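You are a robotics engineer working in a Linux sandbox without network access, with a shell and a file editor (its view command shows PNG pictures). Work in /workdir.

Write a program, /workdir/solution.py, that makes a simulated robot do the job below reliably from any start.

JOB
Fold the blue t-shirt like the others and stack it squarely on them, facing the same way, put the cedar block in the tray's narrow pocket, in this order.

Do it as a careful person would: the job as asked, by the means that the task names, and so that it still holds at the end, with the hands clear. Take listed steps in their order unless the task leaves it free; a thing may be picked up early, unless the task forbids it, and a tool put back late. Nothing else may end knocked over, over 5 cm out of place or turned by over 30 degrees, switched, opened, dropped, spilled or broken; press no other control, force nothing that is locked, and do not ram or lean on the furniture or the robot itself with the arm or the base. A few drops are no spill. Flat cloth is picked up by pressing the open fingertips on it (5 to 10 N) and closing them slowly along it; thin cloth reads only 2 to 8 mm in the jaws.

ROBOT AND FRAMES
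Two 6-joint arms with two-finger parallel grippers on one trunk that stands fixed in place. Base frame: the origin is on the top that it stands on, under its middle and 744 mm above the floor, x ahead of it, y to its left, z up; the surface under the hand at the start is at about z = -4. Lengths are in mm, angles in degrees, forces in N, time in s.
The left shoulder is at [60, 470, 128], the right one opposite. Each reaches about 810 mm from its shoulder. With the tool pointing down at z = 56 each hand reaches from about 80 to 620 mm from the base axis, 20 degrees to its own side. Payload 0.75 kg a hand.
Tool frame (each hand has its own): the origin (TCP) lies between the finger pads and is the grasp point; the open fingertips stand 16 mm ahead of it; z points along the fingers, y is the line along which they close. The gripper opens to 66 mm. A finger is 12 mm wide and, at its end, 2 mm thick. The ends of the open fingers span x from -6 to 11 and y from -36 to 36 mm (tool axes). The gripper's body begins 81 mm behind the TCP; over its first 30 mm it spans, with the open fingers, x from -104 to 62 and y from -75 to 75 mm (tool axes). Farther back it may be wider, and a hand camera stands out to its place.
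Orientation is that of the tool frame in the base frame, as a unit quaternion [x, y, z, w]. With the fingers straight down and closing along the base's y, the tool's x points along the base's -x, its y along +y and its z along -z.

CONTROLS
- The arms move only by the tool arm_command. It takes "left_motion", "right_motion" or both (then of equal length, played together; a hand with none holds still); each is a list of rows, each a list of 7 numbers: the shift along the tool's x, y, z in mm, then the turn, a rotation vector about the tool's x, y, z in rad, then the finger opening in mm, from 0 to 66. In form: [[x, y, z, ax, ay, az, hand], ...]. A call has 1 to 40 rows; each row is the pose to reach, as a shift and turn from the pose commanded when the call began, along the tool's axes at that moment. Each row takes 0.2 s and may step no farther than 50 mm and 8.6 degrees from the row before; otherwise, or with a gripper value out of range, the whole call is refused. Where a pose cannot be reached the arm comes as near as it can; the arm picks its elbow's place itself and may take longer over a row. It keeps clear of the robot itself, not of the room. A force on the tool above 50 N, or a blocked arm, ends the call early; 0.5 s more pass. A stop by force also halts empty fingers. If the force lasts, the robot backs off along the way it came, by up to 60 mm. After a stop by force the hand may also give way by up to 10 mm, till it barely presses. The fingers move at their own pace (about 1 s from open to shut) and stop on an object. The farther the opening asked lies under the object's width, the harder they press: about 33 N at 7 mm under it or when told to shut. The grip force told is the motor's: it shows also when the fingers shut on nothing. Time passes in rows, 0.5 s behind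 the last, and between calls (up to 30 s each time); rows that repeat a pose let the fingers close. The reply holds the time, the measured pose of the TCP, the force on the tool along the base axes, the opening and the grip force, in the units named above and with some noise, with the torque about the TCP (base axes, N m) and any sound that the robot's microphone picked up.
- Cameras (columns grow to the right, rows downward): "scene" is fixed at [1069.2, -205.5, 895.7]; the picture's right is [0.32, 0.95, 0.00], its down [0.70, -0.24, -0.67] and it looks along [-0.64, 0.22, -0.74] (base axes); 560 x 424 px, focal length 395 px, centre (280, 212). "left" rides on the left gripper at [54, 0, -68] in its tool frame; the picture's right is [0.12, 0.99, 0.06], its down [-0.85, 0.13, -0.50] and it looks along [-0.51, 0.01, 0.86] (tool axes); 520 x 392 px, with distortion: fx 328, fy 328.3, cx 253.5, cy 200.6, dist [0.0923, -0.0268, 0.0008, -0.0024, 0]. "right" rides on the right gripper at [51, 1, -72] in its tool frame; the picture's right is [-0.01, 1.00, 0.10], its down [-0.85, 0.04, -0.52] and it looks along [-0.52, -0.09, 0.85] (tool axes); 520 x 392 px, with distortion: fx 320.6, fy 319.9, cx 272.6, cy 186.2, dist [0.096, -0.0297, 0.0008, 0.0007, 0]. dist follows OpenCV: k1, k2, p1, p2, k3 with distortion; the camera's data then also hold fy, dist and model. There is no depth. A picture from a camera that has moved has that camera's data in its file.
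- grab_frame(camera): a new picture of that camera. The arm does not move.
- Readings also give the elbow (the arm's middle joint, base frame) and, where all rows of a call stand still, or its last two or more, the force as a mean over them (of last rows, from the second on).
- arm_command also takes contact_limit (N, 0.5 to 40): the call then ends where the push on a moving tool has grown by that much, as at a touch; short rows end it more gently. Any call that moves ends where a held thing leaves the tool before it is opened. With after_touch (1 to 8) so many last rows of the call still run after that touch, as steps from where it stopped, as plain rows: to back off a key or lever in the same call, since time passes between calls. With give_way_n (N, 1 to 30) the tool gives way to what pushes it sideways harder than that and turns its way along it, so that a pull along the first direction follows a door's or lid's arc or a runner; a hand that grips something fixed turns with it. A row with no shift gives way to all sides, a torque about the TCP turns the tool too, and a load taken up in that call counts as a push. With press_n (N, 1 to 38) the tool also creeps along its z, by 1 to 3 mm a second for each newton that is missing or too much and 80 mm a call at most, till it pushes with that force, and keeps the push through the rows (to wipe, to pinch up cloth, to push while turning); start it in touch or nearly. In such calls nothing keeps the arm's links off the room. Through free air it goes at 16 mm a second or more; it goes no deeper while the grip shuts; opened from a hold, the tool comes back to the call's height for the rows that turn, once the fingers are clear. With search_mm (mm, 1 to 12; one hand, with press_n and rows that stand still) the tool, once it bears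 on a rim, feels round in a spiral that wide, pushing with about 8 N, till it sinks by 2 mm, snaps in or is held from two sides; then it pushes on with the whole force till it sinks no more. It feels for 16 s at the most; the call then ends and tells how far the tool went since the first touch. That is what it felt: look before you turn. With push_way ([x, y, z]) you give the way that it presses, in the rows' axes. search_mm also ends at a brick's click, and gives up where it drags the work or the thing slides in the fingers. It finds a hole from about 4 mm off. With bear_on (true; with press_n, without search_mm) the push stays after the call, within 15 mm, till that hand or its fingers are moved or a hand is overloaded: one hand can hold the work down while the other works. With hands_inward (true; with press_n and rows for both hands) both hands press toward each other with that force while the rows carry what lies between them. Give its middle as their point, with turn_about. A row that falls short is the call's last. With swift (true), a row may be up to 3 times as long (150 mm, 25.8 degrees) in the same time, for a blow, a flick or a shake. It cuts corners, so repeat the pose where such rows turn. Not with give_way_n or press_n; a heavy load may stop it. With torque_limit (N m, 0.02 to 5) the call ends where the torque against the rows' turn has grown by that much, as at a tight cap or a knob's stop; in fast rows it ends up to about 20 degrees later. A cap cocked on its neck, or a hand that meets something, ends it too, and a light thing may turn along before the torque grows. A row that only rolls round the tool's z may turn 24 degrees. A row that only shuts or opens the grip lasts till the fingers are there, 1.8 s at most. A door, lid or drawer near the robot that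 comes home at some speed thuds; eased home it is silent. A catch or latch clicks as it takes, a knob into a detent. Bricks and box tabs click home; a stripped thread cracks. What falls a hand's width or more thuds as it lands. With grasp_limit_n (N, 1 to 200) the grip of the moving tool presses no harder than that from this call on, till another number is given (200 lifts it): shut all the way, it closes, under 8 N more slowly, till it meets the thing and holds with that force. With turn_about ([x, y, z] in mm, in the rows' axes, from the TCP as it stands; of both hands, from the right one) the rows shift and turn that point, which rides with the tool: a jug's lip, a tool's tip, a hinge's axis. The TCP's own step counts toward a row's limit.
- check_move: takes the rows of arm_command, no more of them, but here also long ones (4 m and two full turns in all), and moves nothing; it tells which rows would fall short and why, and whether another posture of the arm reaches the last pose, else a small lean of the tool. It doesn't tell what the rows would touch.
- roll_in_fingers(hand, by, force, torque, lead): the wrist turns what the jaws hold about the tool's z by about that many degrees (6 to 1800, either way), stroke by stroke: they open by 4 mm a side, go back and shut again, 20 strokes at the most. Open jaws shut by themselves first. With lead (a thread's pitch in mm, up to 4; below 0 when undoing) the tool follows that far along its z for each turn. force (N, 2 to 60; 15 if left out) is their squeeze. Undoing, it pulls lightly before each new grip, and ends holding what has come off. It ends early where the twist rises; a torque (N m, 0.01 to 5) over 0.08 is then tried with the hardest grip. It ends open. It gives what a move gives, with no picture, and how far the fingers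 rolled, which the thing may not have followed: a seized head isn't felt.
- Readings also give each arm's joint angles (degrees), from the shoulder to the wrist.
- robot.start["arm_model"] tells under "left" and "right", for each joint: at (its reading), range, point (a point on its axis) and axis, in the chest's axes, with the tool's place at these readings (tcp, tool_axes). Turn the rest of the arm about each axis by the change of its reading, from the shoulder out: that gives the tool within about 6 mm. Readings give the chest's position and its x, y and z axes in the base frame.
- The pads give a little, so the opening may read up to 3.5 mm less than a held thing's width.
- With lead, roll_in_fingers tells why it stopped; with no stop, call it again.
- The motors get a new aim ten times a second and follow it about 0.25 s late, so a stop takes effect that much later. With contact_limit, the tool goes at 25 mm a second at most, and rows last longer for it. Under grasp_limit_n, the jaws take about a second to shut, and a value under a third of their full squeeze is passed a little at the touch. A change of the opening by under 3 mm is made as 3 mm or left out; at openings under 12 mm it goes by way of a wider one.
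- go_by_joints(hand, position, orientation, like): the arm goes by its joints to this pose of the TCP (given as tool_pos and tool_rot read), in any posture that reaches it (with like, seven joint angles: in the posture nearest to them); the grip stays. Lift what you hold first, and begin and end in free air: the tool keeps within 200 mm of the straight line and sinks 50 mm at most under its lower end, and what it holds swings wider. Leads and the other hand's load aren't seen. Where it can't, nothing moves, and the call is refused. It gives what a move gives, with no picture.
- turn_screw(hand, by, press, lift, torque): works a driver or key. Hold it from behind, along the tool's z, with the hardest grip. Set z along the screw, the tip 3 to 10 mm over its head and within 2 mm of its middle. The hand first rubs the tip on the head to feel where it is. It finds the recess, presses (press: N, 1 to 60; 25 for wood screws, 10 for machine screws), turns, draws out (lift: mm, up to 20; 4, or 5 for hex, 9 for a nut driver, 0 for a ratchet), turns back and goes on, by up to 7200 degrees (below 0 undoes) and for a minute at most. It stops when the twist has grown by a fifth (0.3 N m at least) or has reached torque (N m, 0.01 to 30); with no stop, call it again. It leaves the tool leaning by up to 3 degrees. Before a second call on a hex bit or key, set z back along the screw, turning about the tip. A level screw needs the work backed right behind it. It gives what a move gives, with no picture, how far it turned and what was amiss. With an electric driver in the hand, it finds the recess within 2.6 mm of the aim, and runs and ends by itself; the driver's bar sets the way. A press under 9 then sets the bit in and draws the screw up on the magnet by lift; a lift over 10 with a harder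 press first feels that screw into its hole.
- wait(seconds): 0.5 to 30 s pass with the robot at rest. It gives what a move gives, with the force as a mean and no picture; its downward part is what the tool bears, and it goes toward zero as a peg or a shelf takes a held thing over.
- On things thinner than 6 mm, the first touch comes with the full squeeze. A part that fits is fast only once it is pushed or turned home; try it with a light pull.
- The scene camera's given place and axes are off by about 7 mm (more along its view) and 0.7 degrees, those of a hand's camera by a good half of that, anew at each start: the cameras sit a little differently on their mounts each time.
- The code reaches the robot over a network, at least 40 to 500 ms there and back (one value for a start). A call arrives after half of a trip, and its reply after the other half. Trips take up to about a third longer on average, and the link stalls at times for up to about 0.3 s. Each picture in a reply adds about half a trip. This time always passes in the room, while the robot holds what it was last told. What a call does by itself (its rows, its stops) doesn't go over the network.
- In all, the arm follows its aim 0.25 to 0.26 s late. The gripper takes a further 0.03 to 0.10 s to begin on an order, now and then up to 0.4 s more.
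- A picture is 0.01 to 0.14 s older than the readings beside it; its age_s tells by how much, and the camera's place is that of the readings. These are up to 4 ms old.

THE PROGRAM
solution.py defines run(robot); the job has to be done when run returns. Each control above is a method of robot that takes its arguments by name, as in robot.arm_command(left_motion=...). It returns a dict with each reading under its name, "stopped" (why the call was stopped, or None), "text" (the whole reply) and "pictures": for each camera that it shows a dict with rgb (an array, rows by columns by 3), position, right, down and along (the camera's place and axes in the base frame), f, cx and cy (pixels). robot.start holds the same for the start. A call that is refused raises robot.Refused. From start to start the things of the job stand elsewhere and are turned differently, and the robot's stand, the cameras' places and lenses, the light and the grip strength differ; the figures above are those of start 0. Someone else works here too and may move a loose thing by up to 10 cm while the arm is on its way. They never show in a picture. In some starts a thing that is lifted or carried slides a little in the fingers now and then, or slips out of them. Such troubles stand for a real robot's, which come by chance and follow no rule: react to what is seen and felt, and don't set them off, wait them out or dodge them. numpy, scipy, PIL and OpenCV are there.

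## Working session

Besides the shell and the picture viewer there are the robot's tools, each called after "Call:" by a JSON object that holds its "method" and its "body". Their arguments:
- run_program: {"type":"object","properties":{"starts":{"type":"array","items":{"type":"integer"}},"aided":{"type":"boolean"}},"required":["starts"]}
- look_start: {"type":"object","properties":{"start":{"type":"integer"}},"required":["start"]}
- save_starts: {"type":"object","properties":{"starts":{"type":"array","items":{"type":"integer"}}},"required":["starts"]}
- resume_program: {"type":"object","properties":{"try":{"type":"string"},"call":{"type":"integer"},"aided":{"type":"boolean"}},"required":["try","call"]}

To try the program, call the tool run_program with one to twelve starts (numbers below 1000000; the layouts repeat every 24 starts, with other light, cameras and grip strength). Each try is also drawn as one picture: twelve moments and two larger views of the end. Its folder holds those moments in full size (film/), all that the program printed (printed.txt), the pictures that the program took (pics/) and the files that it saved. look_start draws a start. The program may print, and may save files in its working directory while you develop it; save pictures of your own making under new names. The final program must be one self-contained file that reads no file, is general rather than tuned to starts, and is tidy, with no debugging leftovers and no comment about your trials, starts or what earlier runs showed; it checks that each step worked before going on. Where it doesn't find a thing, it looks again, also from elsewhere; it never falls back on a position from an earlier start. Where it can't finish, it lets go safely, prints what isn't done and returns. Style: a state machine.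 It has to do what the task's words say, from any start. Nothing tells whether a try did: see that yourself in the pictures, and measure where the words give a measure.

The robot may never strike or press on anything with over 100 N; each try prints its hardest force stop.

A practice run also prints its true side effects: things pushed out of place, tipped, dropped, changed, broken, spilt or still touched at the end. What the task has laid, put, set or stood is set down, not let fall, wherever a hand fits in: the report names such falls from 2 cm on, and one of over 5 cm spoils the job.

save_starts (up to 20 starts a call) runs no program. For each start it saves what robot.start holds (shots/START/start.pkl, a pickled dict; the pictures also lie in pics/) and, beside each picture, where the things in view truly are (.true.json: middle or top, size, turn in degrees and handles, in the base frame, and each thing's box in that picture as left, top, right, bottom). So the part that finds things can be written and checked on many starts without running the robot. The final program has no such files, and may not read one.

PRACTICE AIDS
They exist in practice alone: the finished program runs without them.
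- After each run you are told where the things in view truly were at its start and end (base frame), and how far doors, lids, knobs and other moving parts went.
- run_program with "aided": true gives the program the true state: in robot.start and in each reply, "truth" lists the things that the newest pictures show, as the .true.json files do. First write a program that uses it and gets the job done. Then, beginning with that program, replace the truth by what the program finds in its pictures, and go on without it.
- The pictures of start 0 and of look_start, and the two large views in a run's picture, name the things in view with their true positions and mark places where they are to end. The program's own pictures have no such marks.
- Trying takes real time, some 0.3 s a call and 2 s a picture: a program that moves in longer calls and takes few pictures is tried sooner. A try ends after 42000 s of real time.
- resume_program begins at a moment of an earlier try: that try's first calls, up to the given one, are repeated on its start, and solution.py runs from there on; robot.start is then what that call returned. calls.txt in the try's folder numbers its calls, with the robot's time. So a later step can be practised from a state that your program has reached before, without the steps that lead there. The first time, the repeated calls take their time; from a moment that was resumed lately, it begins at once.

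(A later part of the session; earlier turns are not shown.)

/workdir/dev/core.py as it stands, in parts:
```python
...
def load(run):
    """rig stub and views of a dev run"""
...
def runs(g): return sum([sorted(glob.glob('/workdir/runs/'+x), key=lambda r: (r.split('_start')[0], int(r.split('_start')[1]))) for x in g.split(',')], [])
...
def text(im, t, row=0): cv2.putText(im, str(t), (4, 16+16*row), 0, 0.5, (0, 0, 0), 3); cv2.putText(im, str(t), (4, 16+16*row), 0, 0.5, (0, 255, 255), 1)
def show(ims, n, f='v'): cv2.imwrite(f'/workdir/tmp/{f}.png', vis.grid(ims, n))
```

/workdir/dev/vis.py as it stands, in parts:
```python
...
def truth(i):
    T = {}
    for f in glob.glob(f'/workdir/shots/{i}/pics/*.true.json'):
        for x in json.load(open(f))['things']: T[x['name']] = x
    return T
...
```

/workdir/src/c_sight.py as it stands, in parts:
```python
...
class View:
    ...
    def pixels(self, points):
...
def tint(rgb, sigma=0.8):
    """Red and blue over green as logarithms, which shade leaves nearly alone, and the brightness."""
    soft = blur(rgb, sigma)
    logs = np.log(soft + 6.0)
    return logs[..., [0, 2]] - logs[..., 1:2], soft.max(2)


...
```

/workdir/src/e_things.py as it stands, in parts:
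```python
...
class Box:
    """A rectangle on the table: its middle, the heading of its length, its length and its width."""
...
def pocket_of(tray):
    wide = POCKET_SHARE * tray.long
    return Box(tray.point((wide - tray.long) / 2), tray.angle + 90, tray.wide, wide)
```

```bash
cd /workdir && cat src/d_shapes.py src/g_look.py src/h_hands.py
```

```text
# ---------------------------------------------------------------- outlines on the table

class Outline:
    """The footprint of a thing on a grid, with its rim as evenly spaced points, anticlockwise."""

    def __init__(self, grid, mask):
        self.grid, self.mask = grid, mask
        self.points = grid.xy[mask]
        self.middle = self.points.mean(0)
        self.area = len(self.points) * grid.cell**2
        rim = max(cv2.findContours(mask.astype(np.uint8), cv2.RETR_EXTERNAL, cv2.CHAIN_APPROX_NONE)[0], key=len)
        rim = ndimage.gaussian_filter1d(grid.place(rim[:, 0, ::-1]), 1.5, axis=0, mode="wrap")
        run = np.r_[0, np.cumsum(np.linalg.norm(np.diff(rim, axis=0), axis=1))]
        self.rim = np.stack([np.interp(np.arange(run[-1]), run, c) for c in rim.T], 1)
        self.depths = (ndimage.distance_transform_edt(mask) - ndimage.distance_transform_edt(~mask)) * grid.cell

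    def depth(self, xy):
        """How far inside the outline points lie."""
        return self.grid.sample(self.depths, np.atleast_2d(xy))

    def farthest(self, angle):
        return self.rim[np.argmax(self.rim @ toward(angle))]

    def inward(self, corner):
        """The direction that leads from a corner into the thing."""
        return unit(self.points[np.linalg.norm(self.points - corner, axis=1) < 35].mean(0) - corner)

    def edge(self, start, way):
        """Where a line from start along way leaves the outline."""
        line = start + np.arange(600.0)[:, None] * way
        return line[np.argmax(self.depth(line) < 0)]


def largest_part(mask):
    labels, count = ndimage.label(mask)
    if not count:
        return mask
    return ndimage.binary_fill_holes(labels == 1 + np.bincount(labels.ravel())[1:].argmax())


def dyed(view, dye):
    """The pixels of the blue or of the green shirt, without its print; the fingers show what grey looks like."""
    colour, bright = tint(view.rgb)
    red, blue = np.moveaxis(colour - view.arm.grey, 2, 0)
    alike = blue - red - 0.77
    if dye == "green":
        # Overexposed wood loses its red, and would pass for green.
        alike = np.where((alike < -0.1) & (blur(view.rgb[..., 0], 0.8) < 235), -red - 0.5 * blue.clip(0.0) - 0.27, -9.0)
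    alike[view.arm.hidden | (bright < 0.1 * np.percentile(bright, 85))] = -9.0
    score = ndimage.minimum_filter(alike, 5)
    best = np.percentile(score, 99.3)
    if best <= 0:
        return np.zeros(bright.shape, bool)
    own = np.median(colour[score > best / 2], axis=0)
    return grown(shrunk((alike > 0) & (np.linalg.norm(colour - own, axis=2) < 0.2), 1), 1)


def shirt_votes(view):
    """+1 on the blue shirt, -1 on the table, 0 on all else."""
    colour, bright = tint(view.rgb)
    cloth, hidden = dyed(view, "blue"), view.arm.hidden
    if not cloth.any():
        return np.zeros_like(bright)
    own = np.median(colour[cloth], axis=0) - view.arm.wood
    share = (colour - view.arm.wood) @ own / (own @ own)
    cloth |= grown(cloth, 3) & (share > 0.5)
    table = (share < 0.22) & (bright > 0.1 * np.percentile(bright, 85))
    return np.where(hidden, 0.0, np.where(cloth, 1.0, -1.0 * table))


def outline_from(views, votes, z, name, gap=0.0):
    """What some view votes for and none against, on the plane at height z; bays with a mouth under gap are filled."""
    grid = Grid((0, -780), (820, 780), 1.5)
    votes = np.array([view.from_above(grid, z, own)[0] for view, own in zip(views, votes)])
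    mask = largest_part(grown(shrunk(grown((votes.max(0) > 0.3) & (votes.min(0) > -0.6), 2), 3), 1))
    if mask.sum() * grid.cell**2 < 9000:
        raise Trouble(f"the {name} is not in sight")
    reach = gap / 2 / grid.cell
    return Outline(grid, shrunk(largest_part(grown(mask, reach)), reach))


def find_shirt(rig, views):
    return outline_from(views, map(shirt_votes, views), rig.table + 4.0, "blue shirt")


def shift_seen(rig, view, outline, xy):
    """How far a close view shows the shirt round xy to lie from its outline; nothing if it does not show that place."""
    grid, reach = Grid(xy - 75, xy + 75, 1.5), 12
    votes = view.from_above(grid, rig.table + 4.0, shirt_votes(view))[0]
    votes = (votes * np.exp(-((grid.xy - xy)**2).sum(2) / (2 * 28.0**2)))[reach:-reach, reach:-reach]
    expected = np.clip(outline.depth(grid.xy) / 2.0, -1, 1)
    fit = (cv2.matchTemplate(expected, votes.astype(np.float32), cv2.TM_CCORR) + 150) / (np.abs(votes).sum() + 150)
    shifts = (reach - np.moveaxis(np.indices(fit.shape), 0, -1)) * grid.cell
    best = np.unravel_index((fit - 0.003 * np.linalg.norm(shifts, axis=2)).argmax(), fit.shape)
    if fit[best] < 0.55:
        raise Trouble("the shirt does not lie where it was seen")
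    return shifts[best]


class Body:
    """The shirt's own axes, from the straight edge (hem or fold) that lies opposite the heading.

    Its corners lie no farther aside than room; what lies beyond is a sleeve.
    """

    def __init__(self, outline, angle, room=250.0):
        self.outline = outline
        angles = angle + np.arange(-30, 30.1, 0.5)
        ahead = outline.rim @ toward(angles)
        nearness = np.exp(-np.abs(ahead - np.percentile(ahead, 5, axis=0)) / 12.0)
        self.angle = angle = angles[nearness.sum(0).argmax()]
        self.along, self.across = toward(angle), toward(angle + 90)
        band = outline.rim[outline.rim @ self.along < np.percentile(outline.rim @ self.along, 5) + 22]
        ahead, aside = (band - outline.middle) @ self.along, (band - outline.middle) @ self.across
        self.corners = {side: band[np.argmin(ahead + 0.84 * np.abs(aside - SIGN[side] * room))] for side in SIDES}
        self.width = length(self.corners["left"] - self.corners["right"])
        self.origin = (self.corners["left"] + self.corners["right"]) / 2
        ends = [outline.edge(self.point(60, aside), -self.along) for aside in np.linspace(-0.35, 0.35, 9) * self.width]
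        offsets = (ends - self.origin) @ self.along
        self.origin, self.waviness = self.point(offsets.mean()), np.ptp(offsets)
        self.long = ((outline.rim - self.origin) @ self.along).max()

    def point(self, ahead, aside=0.0):
        return self.origin + ahead * self.along + aside * self.across

    def sides(self, ahead):
        """Both side edges, that far from the straight edge."""
        return {side: self.outline.edge(self.point(ahead), SIGN[side] * self.across) for side in SIDES}


# ---------------------------------------------------------------- looking

REST = (330, 440, 260), -20
GAUGE_POSES = [((330, 200, 260), -90), ((220, 80, 150), -120), ((260, -60, 200), -70), ((300, 30, 140), -55, (20, 10)),
               ((400, 20, 140), -30), ((220, 200, 200), -20, (20, -25)), ((330, 60, 250), 20, (-15, 0)),
               ((420, 230, 200), 30, (-25, -25)), ((240, 100, 160), 60, (15, -10)), ((380, 120, 150), 95, (0, -25))]
SEARCH_POSES = [((250, 400, 350), 0), ((300, 200, 340), 90), ((230, 300, 350), -90), ((200, 200, 260), 60),
                ((430, 300, 340), -90), ((430, 400, 350), 0, (15, 0)), ((380, 420, 350), 90)]
WORK_TIPS = [((200, 360, 290), (200, 60, 290)), ((400, 240, 290), (200, 180, 290)), ((460, 360, 290), (400, 180, 290))]


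def own_side(rig, side, tip, yaw, lean=(0.0, 0.0)):
    """An open hand's pose, given for the left hand and mirrored for the right."""
    mirror = np.array([1.0, SIGN[side]])
    return Pose(rig.spot(mirror * tip[:2], tip[2]), yaw * SIGN[side], WIDE, mirror * lean)


def outward(side, xy):
    return heading(xy - shoulder(side)[:2])


def rest(rig, *sides):
    rig.move({side: [own_side(rig, side, *REST)] for side in sides})


def search(rig, find, *what):
    """Looks over the table from more and more places, till find succeeds."""
    views = []
    for pose in SEARCH_POSES:
        views += look_from(rig, [pose, pose])
        with suppress(Trouble):
            return find(rig, views, *what)
    return find(rig, views, *what)


def look_from(rig, poses):
    rig.move({side: [own_side(rig, side, *pose)] for side, pose in zip(SIDES, poses)})
    return [rig.look(side) for side in SIDES]


def look_at_work(rig):
    """Views of the place where the shirt is folded."""
    return [view for tips in WORK_TIPS for view in look_from(rig, [(tip, -90) for tip in tips])]


def look_at(rig, side, middle, height, yaw):
    """A view of a place; where that is far off, the hand leans about it till it is within reach."""
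    for lean in np.outer(range(60), toward(outward(side, middle))):
        axes = tool_axes(yaw, lean)
        tip = rig.spot(middle) + axes @ [0.42 * (height - 60), 0, -height]
        if reaches(side, tip, axes):
            break
    rig.move({side: [Pose(tip, yaw, WIDE, lean)]})
    return rig.look(side)


def see_block(rig, side, near, pocket=None):
    """The block near a place on the table or in the pocket, and its view; from other sides if one does not show it."""
    yaw = pocket.angle - 90 if pocket else outward(side, near)
    for turned in (0, 50, -50):
        view = look_at(rig, side, near, 125, yaw + turned)
        with suppress(Trouble):
            return block_in(rig, view, pocket) if pocket else block_near(rig, view, near), view
    raise Trouble("the cedar block is not in sight")


def look_at_tray(rig, middle, angle):
    """Views of a tray that heads along angle, from three sides."""
    yaws = (-80, 0, 90) if angle < 60 else (-45, 20, 90, 140)
    return [look_at(rig, "right", middle, 300, yaw) for yaw in yaws]


# ---------------------------------------------------------------- handling

BLOCK_HOLD = WALL_HOLD = 8.0
BASE_ROOM = 195.0
ARM_PLATE = Box(shoulder("right")[:2], 0.0, 210.0, 210.0)


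@dataclass(frozen=True)
class Nip:
    """Where and how a hand takes up cloth; it shifts by sweep as it shuts."""
    place: np.ndarray
    yaw: float
    slant: float = 0.0
    bank: float = 0.0
    opening: float = 36.0
    sweep: np.ndarray = field(default_factory=lambda: np.zeros(2))


def pinch(rig, outline, nips, press=6.0, flat=True):
    """Takes up the cloth with a nip for each hand.

    On flat cloth a close view corrects the places. A hand that has just missed aims farther from the edge.
    """
    low = {side: rig.arms[side].level(rig.spot(nip.place, 11), WIDE, nip.yaw, nip.slant, nip.bank)
           for side, nip in nips.items()}
    rig.move({side: [pose.shifted(z=130), pose.shifted(z=45)] for side, pose in low.items()})
    for side, nip in nips.items():
        seen = flat * shift_seen(rig, rig.look(side), outline, nip.place)
        deeper = 5 * min(rig.arms[side].misses, 3) * outline.inward(nip.place)
        low[side] = low[side].shifted(seen + deeper).but(grip=nip.opening)
    rig.move({side: [pose.shifted(z=z) for z in (40, 30, 20)] for side, pose in low.items()})
    rig.move({side: [pose] for side, pose in low.items()}, pace=15)
    parts = [0.0] * 5 + ([0.25, 0.5, 0.7, 1.0] if any(nip.sweep.any() for nip in nips.values()) else [1.0])
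    rig.move({side: [pose.blend(pose.shifted(nips[side].sweep).but(grip=0.0), part) for part in parts]
              for side, pose in low.items()}, press_n=press)
    empty = [side for side in nips if rig.arms[side].opening < 1.0]
    for side in nips:
        rig.arms[side].misses = rig.arms[side].misses + 1 if side in empty else 0
    if empty:
        raise Trouble(f"the {' and '.join(empty)} hand did not catch the cloth")


def side_nips(body, edges):
    """Nips just inside a point on each side edge of the shirt."""
    return {side: Nip(edge - 15 * SIGN[side] * body.across, body.angle - 90 * SIGN[side]) for side, edge in edges.items()}


def hand_span(rig):
    return length(rig.left.tip - rig.right.tip)


def carry(rig, path, span):
    """Takes the cloth between both hands along a path of (middle, height, heading) and lets go at its end."""
    ways = {}
    for side in SIDES:
        way = [Pose(rig.spot(middle + SIGN[side] * span / 2 * toward(angle + 90), height), angle - 90 * SIGN[side], 0.0)
               for middle, height, angle in path]
        ways[side] = way + [way[-1].but(grip=36.0), way[-1].but(grip=36.0).shifted(z=80)]
    rig.move(ways, pace=44, trim=False)


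def stroke(end, angle, stations):
    """A path for carry through stations of (distance from end along angle, height)."""
    return [(end + ahead * toward(angle), height, angle) for ahead, height in stations]


def block_grips(rig, side, view, block):
    """Ways to grip the block, best first: by its ends, square to it, upright, and with room for the fingers."""
    grips, away = [], outward(side, block.middle)
    for angle, size, other in (block.angle, block.long, block.wide), (block.angle + 90, block.wide, block.long):
        crowded = crowding(rig, view, block, angle, size)
        for askew, slant, tilt in product((0, -12, 12, -24, 24), (0, 12, 24), (0, 12)):
            yaw = wrap(angle + 90, away, 180) + askew
            opening = min(size + other * abs(np.radians(askew)) + 20, WIDE)
            pose = Pose(rig.spot(block.middle, BLOCK_HOLD), yaw, opening, -slant * toward(yaw) - tilt * toward(away))
            grips.append((300 * crowded - size + 2 * abs(askew) + slant + 1.5 * tilt, pose))
    return [pose for _, pose in sorted(grips, key=lambda grip: grip[0])]


def take_block(rig, side, near):
    """Grips the block that lies near a place."""
    for _ in range(2):
        block, view = see_block(rig, side, near)
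        near = block.middle
    for low in block_grips(rig, side, view, block):
        if rig.is_clear(side, [low.shifted(z=z) for z in (120, 45, 0)]):
            break
    else:
        raise Trouble("the hand cannot get at the block")
    rig.move({side: [low.shifted(z=z).but(grip=WIDE) for z in (120, 45)]})
    shift = block_near(rig, rig.look(side), near).middle - near
    if length(shift) > 10:
        raise Trouble("the block does not lie where it was seen")
    low = low.shifted(shift)
    rig.move({side: [low.shifted(z=30), low]}, pace=12)
    rig.move({side: [low.but(grip=0.0)]})
    if not 16 < rig.arms[side].opening < 52:
        raise Trouble("the block is not in the fingers")


def set_block_down(rig, side, route, yaw, lift, floor=0.0):
    """Carries the block low along a route and sets it down at its end."""
    def hold(xy, height):
        inward = shoulder(side)[:2] - xy
        return Pose(rig.spot(xy, BLOCK_HOLD + height), yaw, 0.0, 0.45 * max(BASE_ROOM - length(inward), 0.0) * unit(inward))

    arm = rig.arms[side]
    end, opening = hold(route[-1], floor), min(arm.opening + 16, WIDE)
    rig.move({side: [arm.pose.shifted(z=lift), *(hold(xy, lift) for xy in np.linspace(*route, 5))]}, pace=30)
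    if arm.opening < 15:
        raise Trouble("the block has left the fingers")
    rig.move({side: [arm.pose, end]}, pace=8)
    rig.move({side: [end.but(grip=opening), end.but(grip=opening).shifted(z=50)]}, pace=25)


def tray_path(tray, goal):
    """The tray's places on its way to goal, bowed forward as far as it takes to pass the arm's base."""
    def bowed(bow):
        return [replace(tray, middle=tray.middle + part * (goal.middle - tray.middle) + [bow * np.sin(np.pi * part), 0],
                        angle=tray.angle + min(1.15 * part, 1.0) * (goal.angle - tray.angle))
                for part in np.linspace(0.05, 1.0, 20)]

    def passes(path):
        rims = [np.linspace(box.corners(), np.roll(box.corners(), 1, 0)) for box in path[2:-3]]
        return not ARM_PLATE.holds(np.array(rims), 18).any()

    return next(filter(passes, map(bowed, range(0, 130, 10))), bowed(0))


def wall_hold(rig, tray, twist, aside, height=WALL_HOLD, grip=0.0):
    """The right hand on the pocket's outer wall, at aside from its middle."""
    return Pose(rig.spot(tray.point(-tray.long / 2, aside), height), tray.angle + twist, grip,
                0.15 * aside * toward(tray.angle - 90))


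def take_tray(rig, tray, goal):
    """Grips the pocket's outer wall in a way that suits the goal too; gives the tray and that hold."""
    twist = min((-90, 90), key=lambda twist: max(abs(box.angle + twist - outward("right", box.point(-box.long / 2)))
                                                 for box in (tray, goal)))
    holds = [(twist, aside) for aside in (0, -20, 20, -45, 45, -70, 70, -92, 92)]
    hold = next((hold for hold in holds if rig.is_clear("right", [wall_hold(rig, box, *hold) for box in (tray, goal)])),
                holds[0])
    rig.move({"right": [wall_hold(rig, tray, *hold, height, WIDE) for height in (150, 100)]})
    walls, tray = fit_tray(rig, [rig.look("right")], tray, np.arange(-3, 4), 10, [1.0])
    if walls < 0.3:
        raise Trouble("the tray does not stand where it was seen")
    rig.move({"right": [wall_hold(rig, tray, *hold, height, 36.0) for height in (70, 50, 30)]})
    rig.move({"right": [wall_hold(rig, tray, *hold, grip=grip) for grip in (36.0, 0.0)]}, pace=15)
    if not 2.0 < rig.right.opening < 10.0:
        raise Trouble("the tray's wall is not in the fingers")
    return tray, hold


def guide_tray(rig, hold, places):
    """Takes the tray through places with its held end raised, then grips it anew, since the wall creeps in the jaws."""
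    poses = [rig.right.pose] + [wall_hold(rig, box, *hold) for box in places]
    # The soft arm bears down as it pushes outward, so it is held higher there.
    pushes = [max(unit((pose.tip - last.tip)[:2]) @ toward(outward("right", pose.tip[:2])), 0.0)
              for last, pose in zip(poses, poses[1:])]
    way, end = [pose.shifted(z=3 + 6 * push) for pose, push in zip(poses[1:], pushes)], poses[-1]
    rig.move({"right": way + [end.shifted(z=2)]}, pace=25, trim=False)
    rig.move({"right": [end.but(grip=22.0), end]}, trim=False)
    if rig.right.opening < 2.0:
        raise Trouble("the tray's wall has left the fingers")


def line_up_tray(rig, hold, place, opening):
    """A tray that lags behind the turn pries the jaws past opening; strokes along its length bring it in line."""
    def beside(ahead):
        return replace(place, middle=place.point(ahead))

    reach = next((ahead for ahead in (-70, -55, -40, 60)
                  if beside(ahead).corners()[:, 0].min() > ARM_PLATE.corners()[:, 0].max() + 20
                  and rig.is_clear("right", [wall_hold(rig, beside(ahead), *hold)])), 0)
    for _ in range(10):
        if reach and rig.right.opening > opening:
            guide_tray(rig, hold, [beside(part * reach) for part in (0.1, 0.4, 0.7, 1.0, 0.9, 0.6, 0.3, 0.0)])


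def slide_tray(rig, tray, goal, hold):
    """Slides the held tray over the table to goal, leg by leg, and lets go."""
    wall, path = min(rig.right.opening, WALL_SHARE * tray.long), tray_path(tray, goal)
    for leg, play in (path[:5], 4.0), (path[5:10], 4.0), (path[10:15], 4.0), (path[15:], 0.7):
        guide_tray(rig, hold, leg)
        line_up_tray(rig, hold, leg[-1], wall + play)
    rig.move({"right": [wall_hold(rig, goal, *hold, height, 30.0) for height in (WALL_HOLD, 120)]})


def let_go(rig):
    """Sets down whatever the hands hold, opens them and takes them away."""
    mishaps = Trouble, rig.robot.Refused
    lower = {side: [arm.pose.but(tip=rig.spot(arm.pose.tip[:2], 10))] for side, arm in rig.arms.items()
             if arm.pose.grip < 1.0 < arm.opening and arm.pose.tip[2] > rig.table + 20}
    if lower:
        with suppress(*mishaps):
            rig.move(lower, pace=20, contact_limit=18)
    for side, arm in rig.arms.items():
        pose = arm.pose.but(grip=min(arm.opening + 25, WIDE))
        with suppress(*mishaps):
            rig.move({side: [pose, pose.shifted(z=max(rig.table + 150 - pose.tip[2], 0))]})
    for side in SIDES:
        with suppress(*mishaps):
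            rest(rig, side)
```

```bash
cd /workdir && cat src/c_sight.py; ls dev; cat dev/core.py dev/blocks.py dev/searches.py dev/t6.py dev/replay.py
```

```text
# ---------------------------------------------------------------- the cameras

class Grid:
    """A raster over the table: rows run along x, columns along y."""

    def __init__(self, low, high, cell):
        self.low, self.cell = np.array(low, float), cell
        self.xy = np.stack(np.meshgrid(*(np.arange(a, b, cell) for a, b in zip(low, high)), indexing="ij"), -1)

    def index(self, xy):
        return (np.asarray(xy) - self.low) / self.cell

    def place(self, index):
        return self.low + np.asarray(index) * self.cell

    def sample(self, image, xy):
        return ndimage.map_coordinates(np.asarray(image, np.float32), np.moveaxis(self.index(xy), -1, 0),
                                       order=1, mode="nearest")


class View:
    """A hand's picture and the place that it was truly taken from."""

    def __init__(self, picture, arm):
        self.rgb = np.asarray(picture["rgb"], np.float32)
        self.lens = np.array([[picture["f"], 0, picture["cx"] - 0.5],
                              [0, picture.get("fy", picture["f"]), picture["cy"] - 0.5], [0, 0, 1]])
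        self.distortion = np.array(picture.get("dist", np.zeros(5)), float)
        u, _, v = np.linalg.svd(np.stack([picture["right"], picture["down"], picture["along"]], 1))
        self.arm, self.joints = arm, arm.joints
        self.mount = arm.axes.T @ (picture["position"] - arm.tcp), arm.axes.T @ u @ v
        self.position, self.axes = camera_pose(arm, self.joints, self.mount, arm.error)

    def rays(self, pixels):
        """Directions of pixels (column, row) in the camera's own axes."""
        flat = cv2.undistortPoints(np.asarray(pixels, float).reshape(-1, 1, 2), self.lens, self.distortion)
        return unit(np.c_[flat.reshape(-1, 2), np.ones(len(flat))])

    def pixels(self, points):
        local = (points - self.position) @ self.axes
        depth = np.maximum(local[..., 2], 1e-3)
        x, y = local[..., 0] / depth, local[..., 1] / depth
        k1, k2, p1, p2, k3 = self.distortion
        r2 = np.minimum(x * x + y * y, 1.6)
        gain = 1 + r2 * (k1 + r2 * (k2 + r2 * k3))
        bent = np.stack([x * gain + 2 * p1 * x * y + p2 * (r2 + 2 * x * x),
                         y * gain + 2 * p2 * x * y + p1 * (r2 + 2 * y * y)], -1)
        return np.where((r2 < 1.6)[..., None], bent * self.lens.diagonal()[:2] + self.lens[:2, 2], -1e4)

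    def from_above(self, grid, z, *images):
        """The images, which match the picture, as they would lie on the plane at height z."""
        where = self.pixels(np.dstack([grid.xy, np.full(grid.xy.shape[:2], z)])).astype(np.float32)
        return [cv2.remap(np.asarray(image, np.float32), where, None, cv2.INTER_LINEAR) for image in images]


def camera_mount(mount, error):
    return mount[0] + error[12:15], turn(error[9:12]) @ mount[1]


def camera_pose(arm, joints, mount, error):
    tcp, axes = pose_of(arm.side, joints + arm.misreading(joints, error))
    place, own_axes = camera_mount(mount, error)
    return tcp + np.einsum("...ij,...j->...i", axes, place), axes @ own_axes


def blur(image, sigma):
    return cv2.GaussianBlur(np.asarray(image, np.float32), (0, 0), sigma)


def disc(radius):
    return cv2.getStructuringElement(cv2.MORPH_ELLIPSE, (2 * int(radius) + 1,) * 2)


def grown(mask, radius):
    return cv2.dilate(mask.astype(np.uint8), disc(radius)) > 0


def shrunk(mask, radius):
    return cv2.erode(mask.astype(np.uint8), disc(radius)) > 0


def tint(rgb, sigma=0.8):
    """Red and blue over green as logarithms, which shade leaves nearly alone, and the brightness."""
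    soft = blur(rgb, sigma)
    logs = np.log(soft + 6.0)
    return logs[..., [0, 2]] - logs[..., 1:2], soft.max(2)


# ---------------------------------------------------------------- calibration

ERROR_SPREAD = np.array([1.0, 0.8, 0.8, 2.5, 2.5, 2.5, 0.4, 0.4, 0.4, 0.35, 0.35, 0.35, 4.0, 4.0, 4.0])
FINGER_CORNERS = np.array([[7.0, -33.3, 16.5], [7.0, 33.3, 16.5]])


def finger_corners(views):
    """Rays to the open fingers' inner corners, which keep their place in a hand's pictures."""
    view = views[0]
    bright = blur(np.percentile([v.rgb.max(2) for v in views], 80, axis=0), 1.0)
    dark = bright < 0.5 * np.percentile(bright, 80)
    view.arm.hidden = grown(dark, 5)
    place, axes = camera_mount(view.mount, view.arm.error)
    guesses, beyond = (view.pixels(view.position + (points - place) @ axes @ view.axes.T)
                       for points in (FINGER_CORNERS, FINGER_CORNERS + [[0, 1, 3], [0, -1, 3]]))
    middle, corners = guesses[:, 0].mean(), []
    for guess, way in zip(guesses, beyond - guesses):
        own_half = (np.arange(dark.shape[1]) < middle) == (guess[0] < middle)
        finger = np.argwhere(largest_part(dark & own_half))[:, ::-1]
        origin = np.maximum(finger[np.argmax(finger @ way)] - 45, 0)
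        window = bright[origin[1]:origin[1] + 90, origin[0]:origin[0] + 90]
        tip = np.argwhere(window < np.percentile(window, [1, 80]).mean())[:, ::-1] + origin
        corners.append(tip[np.argsort(tip @ way)[-3:]].mean(0))
    return view.rays(corners)


def learn_tints(arm, views):
    """Notes how the grey fingers and the bare table look to a hand's camera."""
    fingers = np.log(np.mean([view.rgb[shrunk(arm.hidden, 12)] for view in views], axis=(0, 1), dtype=float))
    arm.grey = fingers[[0, 2]] - fingers[1]
    arm.wood = np.median([tint(view.rgb)[0][20:130, 160:360] for view in views], axis=(0, 1, 2))


def grain_map(view, grid, z):
    """The bare table's grain as seen from above, and where it was seen."""
    colour, bright = tint(view.rgb, 1.5)
    bare = shrunk((np.linalg.norm(colour - view.arm.wood, axis=2) < 0.16) & (bright > 0.55 * np.percentile(bright, 80)), 5)
    grey, seen = view.from_above(grid, z, blur(np.log(view.rgb.mean(2) + 6.0), 0.7), bare)
    seen = (seen > 0.99) & (np.linalg.norm(grid.xy - view.position[:2], axis=2) < 1.2 * (view.position[2] - z))
    grain = blur((grey - blur(grey * seen, 3.5) / (blur(seen, 3.5) + 1e-3)) * seen, 0.6) * seen
    return (grain / np.sqrt(blur(grain**2, 14) / (blur(seen, 14) + 1e-3) + 1e-6)).astype(np.float32), seen


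def grain_matches(maps, grid, search):
    """Patches that two maps share: both maps' numbers, both places, and how sharp the match is."""
    half, reach = 24, int(search / grid.cell)
    cover = [cv2.blur(seen.astype(np.float32), (2 * half + 1,) * 2, borderType=cv2.BORDER_CONSTANT) for _, seen in maps]
    padded = [np.pad(grain, half + reach) for grain, _ in maps]
    matches = []
    for i in range(len(maps)):
        for j in range(i):
            shared = np.argwhere((np.minimum(cover[i], cover[j]) > 0.75)[::30, ::30]) * 30
            for r, c in shared[::1 + len(shared) // 10]:
                patch = padded[i][r + reach:r + reach + 2 * half + 1, c + reach:c + reach + 2 * half + 1]
                area = padded[j][r:r + 2 * (half + reach) + 1, c:c + 2 * (half + reach) + 1]
                fit = cv2.matchTemplate(area, patch, cv2.TM_CCORR_NORMED)
                a, b = np.unravel_index(fit.argmax(), fit.shape)
                if fit[a, b] < 0.35 or not (0 < a < 2 * reach and 0 < b < 2 * reach):
                    continue
                p = fit[a - 1:a + 2, b - 1:b + 2]
                cross = (p[0, 2] + p[2, 0] - p[0, 0] - p[2, 2]) / 4
                curve = np.array([[2 * p[1, 1] - p[0, 1] - p[2, 1], cross], [cross, 2 * p[1, 1] - p[1, 0] - p[1, 2]]])
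                if np.linalg.det(curve) > 1e-6:
                    fine = np.clip(np.linalg.solve(curve, [p[2, 1] - p[0, 1], p[1, 2] - p[1, 0]]) / 2, -1, 1)
                    matches.append((i, j, grid.place([r, c]), grid.place(fine + [r + a - reach, c + b - reach]),
                                    np.linalg.cholesky(curve / np.trace(curve)).T))
    return matches


def calibrate(rig, views):
    """Finds the arms' misreadings and the table's height that make all views of the grain agree."""
    grid = Grid((40, -420), (640, 420), 2.0)
    groups = [[view for view in views if view.arm is arm] for arm in rig.arms.values()]
    views = groups[0] + groups[1]
    joints = [np.array([view.joints for view in group]) for group in groups]
    mounts = [[np.array(part) for part in zip(*(view.mount for view in group))] for group in groups]
    corners = [finger_corners(group) for group in groups]
    for arm, group in zip(rig.arms.values(), groups):
        learn_tints(arm, group)

    def unpack(x):
        errors = x[:-1].reshape(2, -1) * ERROR_SPREAD
        poses = [camera_pose(*args) for args in zip(rig.arms.values(), joints, mounts, errors)]
        return errors, *(np.concatenate(part) for part in zip(*poses)), -4.0 + 6.0 * x[-1]

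    def gaps(x):
        _, places, axes, z = unpack(x)
        ends = []
        for index, rays in sights:
            rays = np.einsum("nij,nj->ni", axes[index], rays)
            ends.append(places[index, :2] + rays[:, :2] * (z - places[index, 2:]) / rays[:, 2:])
        return np.einsum("nij,nj->ni", sharpness, ends[0] - ends[1])

    def misfit(x, scale):
        gap = gaps(x)
        parts = [x, 0.5 * (gap / np.sqrt(1 + (gap**2).sum(1, keepdims=True) / scale**2)).ravel()]
        for group, rays, error in zip(groups, corners, unpack(x)[0]):
            place, axes = camera_mount(group[0].mount, error)
            parts.append(250.0 * (unit((FINGER_CORNERS - place) @ axes) - rays).ravel())
        return np.concatenate(parts)

    x = np.r_[np.concatenate([arm.error / ERROR_SPREAD for arm in rig.arms.values()]), (rig.table + 4.0) / 6.0]
    for search, scales in ((70, (25.0, 6.0)), (20, (5.0, 2.0)), (8, (1.2,))):
        matches = grain_matches([grain_map(view, grid, rig.table) for view in views], grid, search)
        if len(matches) < 30:
            raise Trouble("the cameras saw too little of the table")
        first, second, here, there, sharpness = map(np.array, zip(*matches))
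        _, places, axes, z = unpack(x)
        sights = [(index, np.einsum("nji,nj->ni", axes[index], np.c_[xy, np.full(len(xy), z)] - places[index]))
                  for index, xy in ((first, here), (second, there))]
        for scale in scales:
            x = least_squares(misfit, x, args=(scale,), max_nfev=20).x
        (rig.left.error, rig.right.error), places, axes, rig.table = unpack(x)
        for view, position, own_axes in zip(views, places, axes):
            view.position, view.axes = position, own_axes
    return float(np.median(np.linalg.norm(gaps(x), axis=1)))


ba.py
ba2.py
blocks.py
bodies.py
build.py
cole.py
colp.py
cols.py
cols2.py
cols3.py
core.py
crops.py
e1.py
e2.py
e3.py
e4.py
e5.py
e6.py
e7.py
e8.py
ed.py
edgeblock.py
edgetest.py
ends.py
fake.py
flow.sh
g1.py
g2.py
g3.py
g4.py
g5.py
g6.py
g7.py
g8.py
geo.py
greens.py
grips.py
halves.py
harness.py
hems.py
insp.py
kin.py
lib0.py
measure.py
nocloth.py
outl.py
packs.py
piles.py
pinches.py
probe.py
quality.py
replay.py
searches.py
sheet.py
short.py
show.sh
slides.py
st.sh
stacks.py
steps.py
stress.py
t1.py
t10.py
t11.py
t2.py
t3.py
t4.py
t5.py
t6.py
t7.py
t8.py
t9.py
tops.py
vis.py
x1.py
x2.py
x3.py
x4.py
x5.py
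x6.py
x7.py
x8.py
import glob
for f in sorted(glob.glob('/workdir/src/[a-y]_*.py')): exec(compile(open(f).read(), f, 'exec'))
import pickle, types, os, sys
sys.path.insert(0, '/workdir/dev'); import vis
np.set_printoptions(precision=1, suppress=True, linewidth=190)
_view_init = View.__init__
def _any_view(self, picture, arm):
    if arm: return _view_init(self, picture, arm)
    _view_init(self, picture, types.SimpleNamespace(side='left', joints=np.zeros(6), axes=np.eye(3), tcp=np.zeros(3), error=np.zeros(15), misreading=lambda *a: 0))
    self.position, self.axes = self.mount; self.arm = None
View.__init__ = _any_view
def load(run):
    """rig stub and views of a dev run"""
    L = pickle.load(open(run+'/log.pkl', 'rb')); arms = {}
    for h in SIDES:
        a = arms[h] = Arm.__new__(Arm); a.side = h; a.hidden = False
        for m in L['marks'].values(): a.hidden = m['arms'][h].get('hidden', False); a.wood = m['arms'][h].get('wood')
        if a.wood is None and L['views']: a.wood = np.median([tint(v['picture']['rgb'])[0][20:130,160:360] for v in L['views'] if v['camera'] == h and v['label'] == 'gauge'],axis=(0,1,2))
        G = [v['picture']['rgb'].max(2) for v in L['views'] if v['camera'] == h and v['label'] == 'gauge']
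        if G and a.hidden is False: b = blur(np.percentile(G, 80, axis=0), 1.0); a.hidden = grown(b < .5*np.percentile(b, 80), 5)
    V = []
    for v in L['views']:
        a = arms.get(v['camera'])
        if a: vars(a).update(v['arm'])
        w = View(v['picture'], a); w.label, w.n, w.camera, w.truth = v['label'], v['n'], v['camera'], {t['name']: t for t in v['truth'] or []}; V.append(w)
        w.state = w.label; w.label = ([k for k, m in L['marks'].items() if m['n'] < w.n] or [w.label])[-1]
    for h, a in arms.items():
        G = [v for v in V if v.label == 'gauge' and v.camera == h]
        if G: learn_tints(a, G)
    rig = Rig.__new__(Rig); rig.arms = arms; rig.left, rig.right = arms.values(); rig.table = L['views'][-1]['table'] if V else 0
    return rig, V, L
def runs(g): return sum([sorted(glob.glob('/workdir/runs/'+x), key=lambda r: (r.split('_start')[0], int(r.split('_start')[1]))) for x in g.split(',')], [])
def mosaic(views, grid, z):
    acc = 0; W = 1e-6
    for v in views:
        w = ndimage.distance_transform_edt(np.pad(~(v.arm.hidden if v.arm else np.zeros(v.rgb.shape[:2], bool)), 1))[1:-1, 1:-1]
        im, w = v.from_above(grid, z, v.rgb*190/np.percentile(v.rgb, 92), np.minimum(w, 15))
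        w = w/((grid.xy-v.position[:2])**2).sum(2).clip(1e4)**3*1e18; acc = acc+im*w[..., None]; W = W+w
    return np.ascontiguousarray(np.clip(acc/W[..., None], 0, 255).astype(np.uint8)[..., ::-1])
def px(grid, p): return np.round(grid.index(np.asarray(p)[..., :2])[..., ::-1]).astype(np.int32)
def dot(im, grid, p, c=(0, 0, 255), r=3): cv2.circle(im, tuple(map(int, px(grid, p))), r, c, -1)
def line(im, grid, P, c=(0, 255, 255), closed=True): cv2.polylines(im, [px(grid, P)], closed, c)
def text(im, t, row=0): cv2.putText(im, str(t), (4, 16+16*row), 0, 0.5, (0, 0, 0), 3); cv2.putText(im, str(t), (4, 16+16*row), 0, 0.5, (0, 255, 255), 1)
def show(ims, n, f='v'): cv2.imwrite(f'/workdir/tmp/{f}.png', vis.grid(ims, n))
"""close views of the block against the truth"""
from core import *
F='/workdir/tmp/blockviews.pkl'
if len(sys.argv)>1:
    D=[]
    for run in runs(sys.argv[1]):
        rig,V,L=load(run)
        for v in V:
            t=v.truth.get('cedar block')
            if t and v.state in('park_block','place_block') and v.position[2]<260 and t['centre'][2]<rig.table+14: D.append((run.split('/')[-1],v.n,rig.table,v,t))
    pickle.dump(D,open(F,'wb'))
D=pickle.load(open(F,'rb')); E=[]
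for name,n,table,v,t in D:
    rig=types.SimpleNamespace(table=table); xy=np.array(t['centre'][:2])
    try: b=block_near(rig,v,xy)
    except Trouble: print(name,n,'none'); continue
    e=[length(b.middle-xy),wrap(b.angle-t['yaw'],0,180),b.long-t['size'][0],b.wide-t['size'][1]]; E.append(e)
    if e[0]>12 or abs(e[1])>12 or abs(e[2])>6 or abs(e[3])>6: print(name,n,np.array(e))
print(len(E),np.mean(E,0),np.std(E,0))
"""search views of the block: best true and best false score"""
from core import *
F='/workdir/tmp/searchviews.pkl'
if len(sys.argv)>1:
    D=[]
    for run in runs(sys.argv[1]):
        rig,V,L=load(run); W=[v for v in V if v.label=='park_block' and v.position[2]>280]
        T=[v.truth['cedar block'] for v in V if v.label=='park_block' and 'cedar block' in v.truth]
        if W and T: D.append((run.split('/')[-1],rig.table,W,T[0]))
    pickle.dump(D,open(F,'wb'))
grid = Grid((-100, -750), (750, 750), 2.0)
for name,table,W,t in pickle.load(open(F,'rb')):
    S=[(s,length(b.middle-t['centre'][:2])) for v in W for s,b in block_shapes(v,grid,table,v.arm.wood)]
    print(f"{name[4:].replace('start','')}:{len(W)} {max([s for s,d in S if d<35],default=0):.2f}/{max([s for s,d in S if d>=35],default=0):.2f}",end=' | ')
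from core import *
import core
new=block_shapes
s=open('/workdir/tmp/e_things_061.py').read(); exec(s[s.index('def block_shapes'):s.index('def clearest_block')].replace('def block_shapes','def old'))
def clearest(shapes,least):
    sc,b=max(shapes,key=lambda s:s[0],default=(0,None))
    return np.r_[b.middle,b.long,b.wide,sc*100] if sc>=least else np.full(5,999.)
core.clearest_block=clearest
n=0; P=[]
for run in runs('04[8]_*,05[0468]_*,061_*')[int(sys.argv[1])::2]:
    try: rig,V,L=load(run)
    except Exception: continue
    if 'place_block' not in L['marks']: continue
    W=[v for v in V if v.state in('park_block','place_block') and v.position[2]<230]
    for v in W:
        out=[]; last=v is V[-1] and v.position[0]>100 and v.position[1]<-170
        for f in(old,new):
            core.block_shapes=f
            if last: out.append(block_in(rig,v,pocket_of(Box(**L['marks']['place_block']['extra']['tray']))))
            else: out.append(block_near(rig,v,v.position[:2]+.3*v.axes[:2,2]*v.position[2]))
        n+=1
        if last: P.append(out[0][4])
        if abs(out[0]-out[1])[:4].max()>4: print(run[-4:],v.label,v.n,'pocket'*bool(last),*out,flush=True)
print(n,len(P),np.sort(P)[:10])
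"""replay.py runs : runs a plain run's own solution.py against its saved pictures and an ideal arm; writes dev.txt and log.pkl"""
import sys,pickle,os,glob,json,numpy as np,types
from PIL import Image
from scipy.spatial.transform import Rotation as Rot
def axes(p):
    u,_,v=np.linalg.svd(np.stack([p['right'],p['down'],p['along']],1)); return u@v
class End(BaseException): pass
class Fake:
    class Refused(Exception): pass
    def __init__(s,run,G):
        s.G=G; s.run=run; n=run.split('start')[-1]
        s.start=pickle.load(open(f'/workdir/shots/{n}/start.pkl','rb')); s.cur={k:v for k,v in s.start.items() if k!='pictures'}; s.cur['text']=''; s.n=0
        s.calls=[l.split() for l in open(run+'/calls.txt')]; s.mount={}
        s.files=dict(zip([int(c[0]) for c in s.calls if c[3]=='grab_frame'],sorted(glob.glob(run+'/pics/*.json'))[3:]))
        s.said=[l.strip() for l in open(run+'/printed.txt')]
        for h in('left','right'):
            R=Rot.from_quat(s.start[h+'_tool_rot']).as_matrix(); p=s.start['pictures'][h]
            s.mount[h]=R.T@(np.array(p['position'])-s.start[h+'_tool_pos']),R.T@axes(p)
    def step(s,name):
        s.n+=1
        if s.n>len(s.calls) or s.calls[s.n-1][3]!=name: print('diverged at',s.n,name); raise End
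        s.cur['time']=s.calls[s.n-1][1]
    def pic(s,n,h):
        f=s.files[n][:-5]
        if f.endswith(h): return dict(json.load(open(f+'.json')),rgb=np.array(Image.open(f+'.png').convert('RGB')))
    def grab_frame(s,camera):
        s.step('grab_frame'); p=s.pic(s.n,camera)
        if p is None: print('diverged at picture',s.n); raise End
        return dict(s.cur,pictures={camera:p})
    def check_move(s,**k):
        s.step('check_move'); return dict(text='short' if s.calls[s.n][3]=='check_move' else 'ok')
    def settle(s):
        k=s.n
        while k<len(s.calls) and s.calls[k][3]=='grab_frame':
            k+=1
            for h in('left','right'):
                p=s.pic(k,h)
                if p:
                    R=axes(p)@s.mount[h][1].T; s.cur[h+'_tool_pos']=np.array(p['position'])-R@s.mount[h][0]; s.cur[h+'_tool_rot']=Rot.from_matrix(R).as_quat()
        return dict(s.cur)
    def go_by_joints(s,hand,position,orientation,like):
        s.step('go_by_joints'); s.cur[hand+'_tool_pos']=position; s.cur[hand+'_tool_rot']=orientation; return s.settle()
    def arm_command(s,**kw):
        s.step('arm_command'); import inspect
        names=[f.function for f in inspect.stack(0)]
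        for h in('left','right'):
            rows=kw.get(h+'_motion')
            if not rows: continue
            a=s.rig().arms[h]; o,F=a.command; r=np.array(rows[-1]); G=s.G
            q=G['joints_of'](h,o+F@r[:3],F@Rot.from_rotvec(r[3:6]).as_matrix()); p,R=G['pose_of'](h,q+a.lag(q))
            least=30 if {'take_block','set_block_down'}&set(names) else 3
            if s.n in EMPTY: least=0
            if 'slide_tray' in names:
                rest=[c[3] for c in s.calls[s.n:]]+['grab_frame']
                if rest[:rest.index('grab_frame')].count('arm_command')>3: least=7
            s.cur[h+'_tool_pos']=p; s.cur[h+'_tool_rot']=Rot.from_matrix(R).as_quat(); s.cur[h+'_grip_width']=max(r[6],least)
        return s.settle()
EMPTY=[int(x) for x in sys.argv[2:]]
for run in sorted(glob.glob('/workdir/runs/'+sys.argv[1])):
    os.chdir(run); m=types.ModuleType('sol'); sys.modules['sol']=m; G=vars(m)
    exec(compile(open('solution.py').read()+open('/workdir/dev/harness.py').read()+'STARTS={}\nRESUME=None\n'+open('/workdir/dev/probe.py').read().replace('finally: T.save()\n    setattr','finally: pass\n    setattr').replace('T.attach(job.rig)','T.attach(job.rig); robot.rig=lambda: job.rig'),'sol','exec'),G)
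    print(run); F=Fake(run,G)
    def slide(rig,tray,goal,hold):
        while F.calls[F.n+2][3]!='grab_frame': F.n+=1; rig.robot.n+=1
        a=rig.right; a.pose=a.reachable(G['own_side'](rig,'right',*G['REST'])); a.command=a.command_for(a.pose)
    G['slide_tray']=slide
    try: G['run'](F)
    except End: pass
```

```bash
cd /workdir/dev && cat > u1.py <<'E'
from core import *
rig,V,L=load(runs('067_start6039')[0])
W=[v for v in V if v.state=='park_block']
print([(v.n,v.camera,v.position.round()) for v in W])
print(rig.left.wood,rig.left.grey,rig.right.wood,rig.right.grey)
np.set_printoptions(precision=2)
print(rig.left.wood,rig.left.grey,rig.right.wood,rig.right.grey)
ims=[]
for v in W:
    p=v.pixels(np.array([354,332,rig.table+15.]))
    if 30<p[0]<490 and 30<p[1]<360:
        x,y=p.astype(int); im=np.pad(v.rgb,((60,60),(60,60),(0,0)))[y:y+120,x:x+120]
        im=cv2.resize(im.astype(np.uint8)[...,::-1].copy(),None,fx=3,fy=3); text(im,v.n); ims.append(im)
        c=tint(v.rgb,2)[0]; print(v.n,c[y,x]-v.arm.wood,c[y,x]-v.arm.grey)
show(ims,4)
E
python3 u1.py; cat ../runs/067_start6039/printed.txt
```

```text
[(56, 'left', array([195., 397., 435.])), (57, 'right', array([ 193., -396.,  442.])), (59, 'left', array([304., 152., 425.])), (60, 'right', array([ 306., -150.,  433.])), (62, 'left', array([223., 349., 435.])), (63, 'right', array([ 222., -352.,  441.])), (65, 'left', array([183., 156., 344.])), (66, 'right', array([ 181., -149.,  351.])), (69, 'left', array([280., 357., 209.])), (71, 'left', array([322., 348., 211.])), (74, 'left', array([361., 305., 136.])), (80, 'left', array([196., 402., 433.])), (81, 'right', array([ 188., -395.,  445.])), (83, 'left', array([305., 150., 429.])), (84, 'right', array([ 306., -149.,  432.])), (86, 'left', array([224., 347.,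 434.])), (87, 'right', array([ 222., -351.,  441.])), (89, 'left', array([181., 154., 343.])), (90, 'right', array([ 181., -150.,  352.]))]
[ 0.4 -0.3] [ 0.3 -0.4] [ 0.5 -0.1] [ 0.3 -0.2]
[ 0.41 -0.3 ] [ 0.25 -0.44] [ 0.48 -0.13] [ 0.33 -0.25]
56 [-0.04 -0.01] [0.12 0.13]
59 [ 0.01 -0.05] [0.17 0.09]
63 [ 0.1  -0.13] [ 0.25 -0.01]
65 [ 0.06 -0.1 ] [0.22 0.04]
69 [-0.04 -0.  ] [0.11 0.14]
80 [-0.03 -0.01] [0.12 0.13]
83 [ 0.01 -0.05] [0.17 0.09]
87 [ 0.09 -0.13] [ 0.24 -0.01]
89 [ 0.06 -0.1 ] [0.22 0.04]
park_block: the cedar block is not in sight
park_block: the cedar block is not in sight
park_block: the cedar block is not in sight
park_block: the cedar block is not in sight
park_block: the cedar block is not in sight
park_block: the block is not in the fingers
place_block: the cedar block is not in sight
park_block: the cedar block is not in sight
park_block: the cedar block is not in sight
park_block: the cedar block is not in sight
park_block: the cedar block is not in sight
park_block: the cedar block is not in sight
park_block: the cedar block is not in sight
Not done: the cedar block is not in the tray's narrow pocket
```

View /workdir/tmp/v.png

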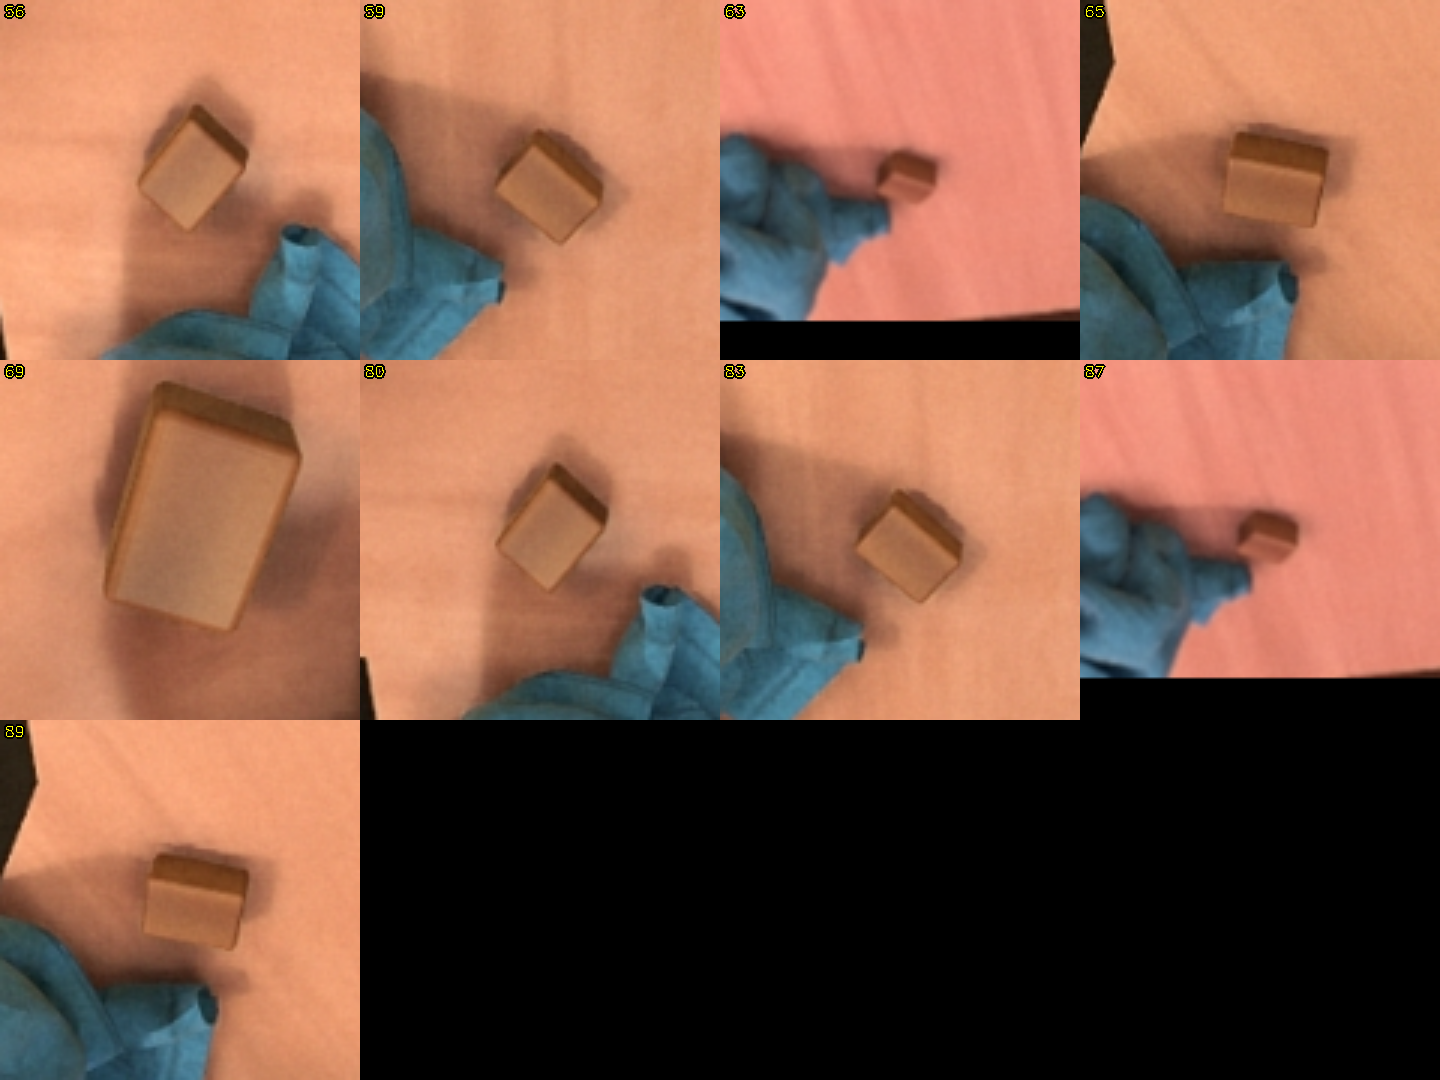

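```bash
cd /workdir/dev && ls ../shots | wc -l && ls ../shots/6039 ../shots/6039/pics && python3 - <<'E'
import json,glob,numpy as np
S=[]
for f in glob.glob('/workdir/shots/*/pics/*scene.true.json'):
    T=json.load(open(f)); T=T if isinstance(T,list) else T.get('things',T)
    for t in T:
        if t['name']=='cedar block': S.append(t['size']+[t['centre'][2]])
print(t); S=np.array(S); print(len(S),S.min(0),S.max(0),S.mean(0))
E
ls ../runs/*/log.pkl | sed 's/.*runs.//;s/_.*//' | uniq -c; ls ../runs/067_start6039; df -h /workdir | tail -1; free -g
```

```text
159
../shots/6039:
pics
start.pkl

../shots/6039/pics:
000_left.json
000_left.png
000_left.true.json
000_right.json
000_right.png
000_right.true.json
000_scene.json
000_scene.png
000_scene.true.json
{'name': 'folded yellow t-shirt', 'centre': [534.0, -215.0, 12.0], 'corners': [[662.0, -250.0, 15.0], [625.0, -116.0, 14.0], [425.0, -149.0, 19.0], [474.0, -327.0, 19.0]], 'top_z': 22.0, 'box': [247, 119, 319, 151]}
159 [37. 28. 20.  1.] [43. 32. 24. 10.] [39.72327044 29.74213836 21.83018868  5.81132075]
      1 004
      1 005
      1 006
      1 007
      1 008
      1 009
      1 010
      3 011
      6 012
     10 013
      6 014
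     10 015
     10 016
     12 017
     12 018
     12 020
      1 021
      1 022
      1 023
      1 024
      1 025
      1 026
      1 027
     12 028
      1 029
      1 030
      1 031
      1 032
     12 033
     12 034
      1 035
      1 036
      7 037
      3 039
      5 040
     12 041
     12 042
     12 045
      8 046
      4 047
     12 048
     12 050
      4 052
      6 053
     12 054
     12 056
     12 058
     12 061
     12 063
     12 065
     12 067
calls.txt
dev.txt
film
film.png
log.pkl
pics
printed.txt
solution.py
/dev/vda        252G   27G   55G  33% /
               total        used        free      shared  buff/cache   available
Mem:               3           0           3           0           0           3
Swap:              0           0           0
```

```bash
cd /workdir/dev && mkdir -p ../tmp/bv && cat > bset.py <<'E'
from core import *
import json
for run in runs('033_*,034_*,041_*,042_*,048_*,05[0468]_*,06[1357]_*')[int(sys.argv[1])::2]:
    name=run.split('/')[-1]; n=name.split('start')[1]
    try: rig,V,L=load(run)
    except Exception as e: print(name,e); continue
    T=None
    for f in glob.glob(f'/workdir/shots/{n}/pics/*.true.json'):
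        J=json.load(open(f)); J=J if isinstance(J,list) else J['things']
        for t in J:
            if t['name']=='cedar block': T=t
    W=[v for v in V if v.state in('park_block','place_block')]
    if T is None: T=next((v.truth['cedar block'] for v in W if 'cedar block' in v.truth),None)
    if T is None or not W: print(name,'no truth'); continue
    pocket=None
    try:
        if W[-1].state=='place_block' and W[-1].position[0]>100 and W[-1].position[1]<-170 and W[-1].position[2]<260: pocket=vars(pocket_of(Box(**L['marks']['place_block']['extra']['tray'])))
    except Exception as e: print(name,'pocket',e)
    D=[dict(rgb=v.rgb.astype(np.uint8),lens=v.lens,distortion=v.distortion,position=v.position,axes=v.axes,side=v.camera,n=v.n,state=v.state,truth=v.truth.get('cedar block')) for v in W]
    pickle.dump(dict(views=D,table=rig.table,T=T,pocket=pocket,arms={h:dict(hidden=a.hidden,wood=a.wood,grey=a.grey) for h,a in rig.arms.items()}),open(f'/workdir/tmp/bv/{name}.pkl','wb'))
E
(python3 bset.py 0 & python3 bset.py 1; wait); ls ../tmp/bv | wc -l; du -sh ../tmp/bv
```

```text
058_start5031 no truth
061_start6004 no truth
061_start6006 no truth
153
1.2G	../tmp/bv
```

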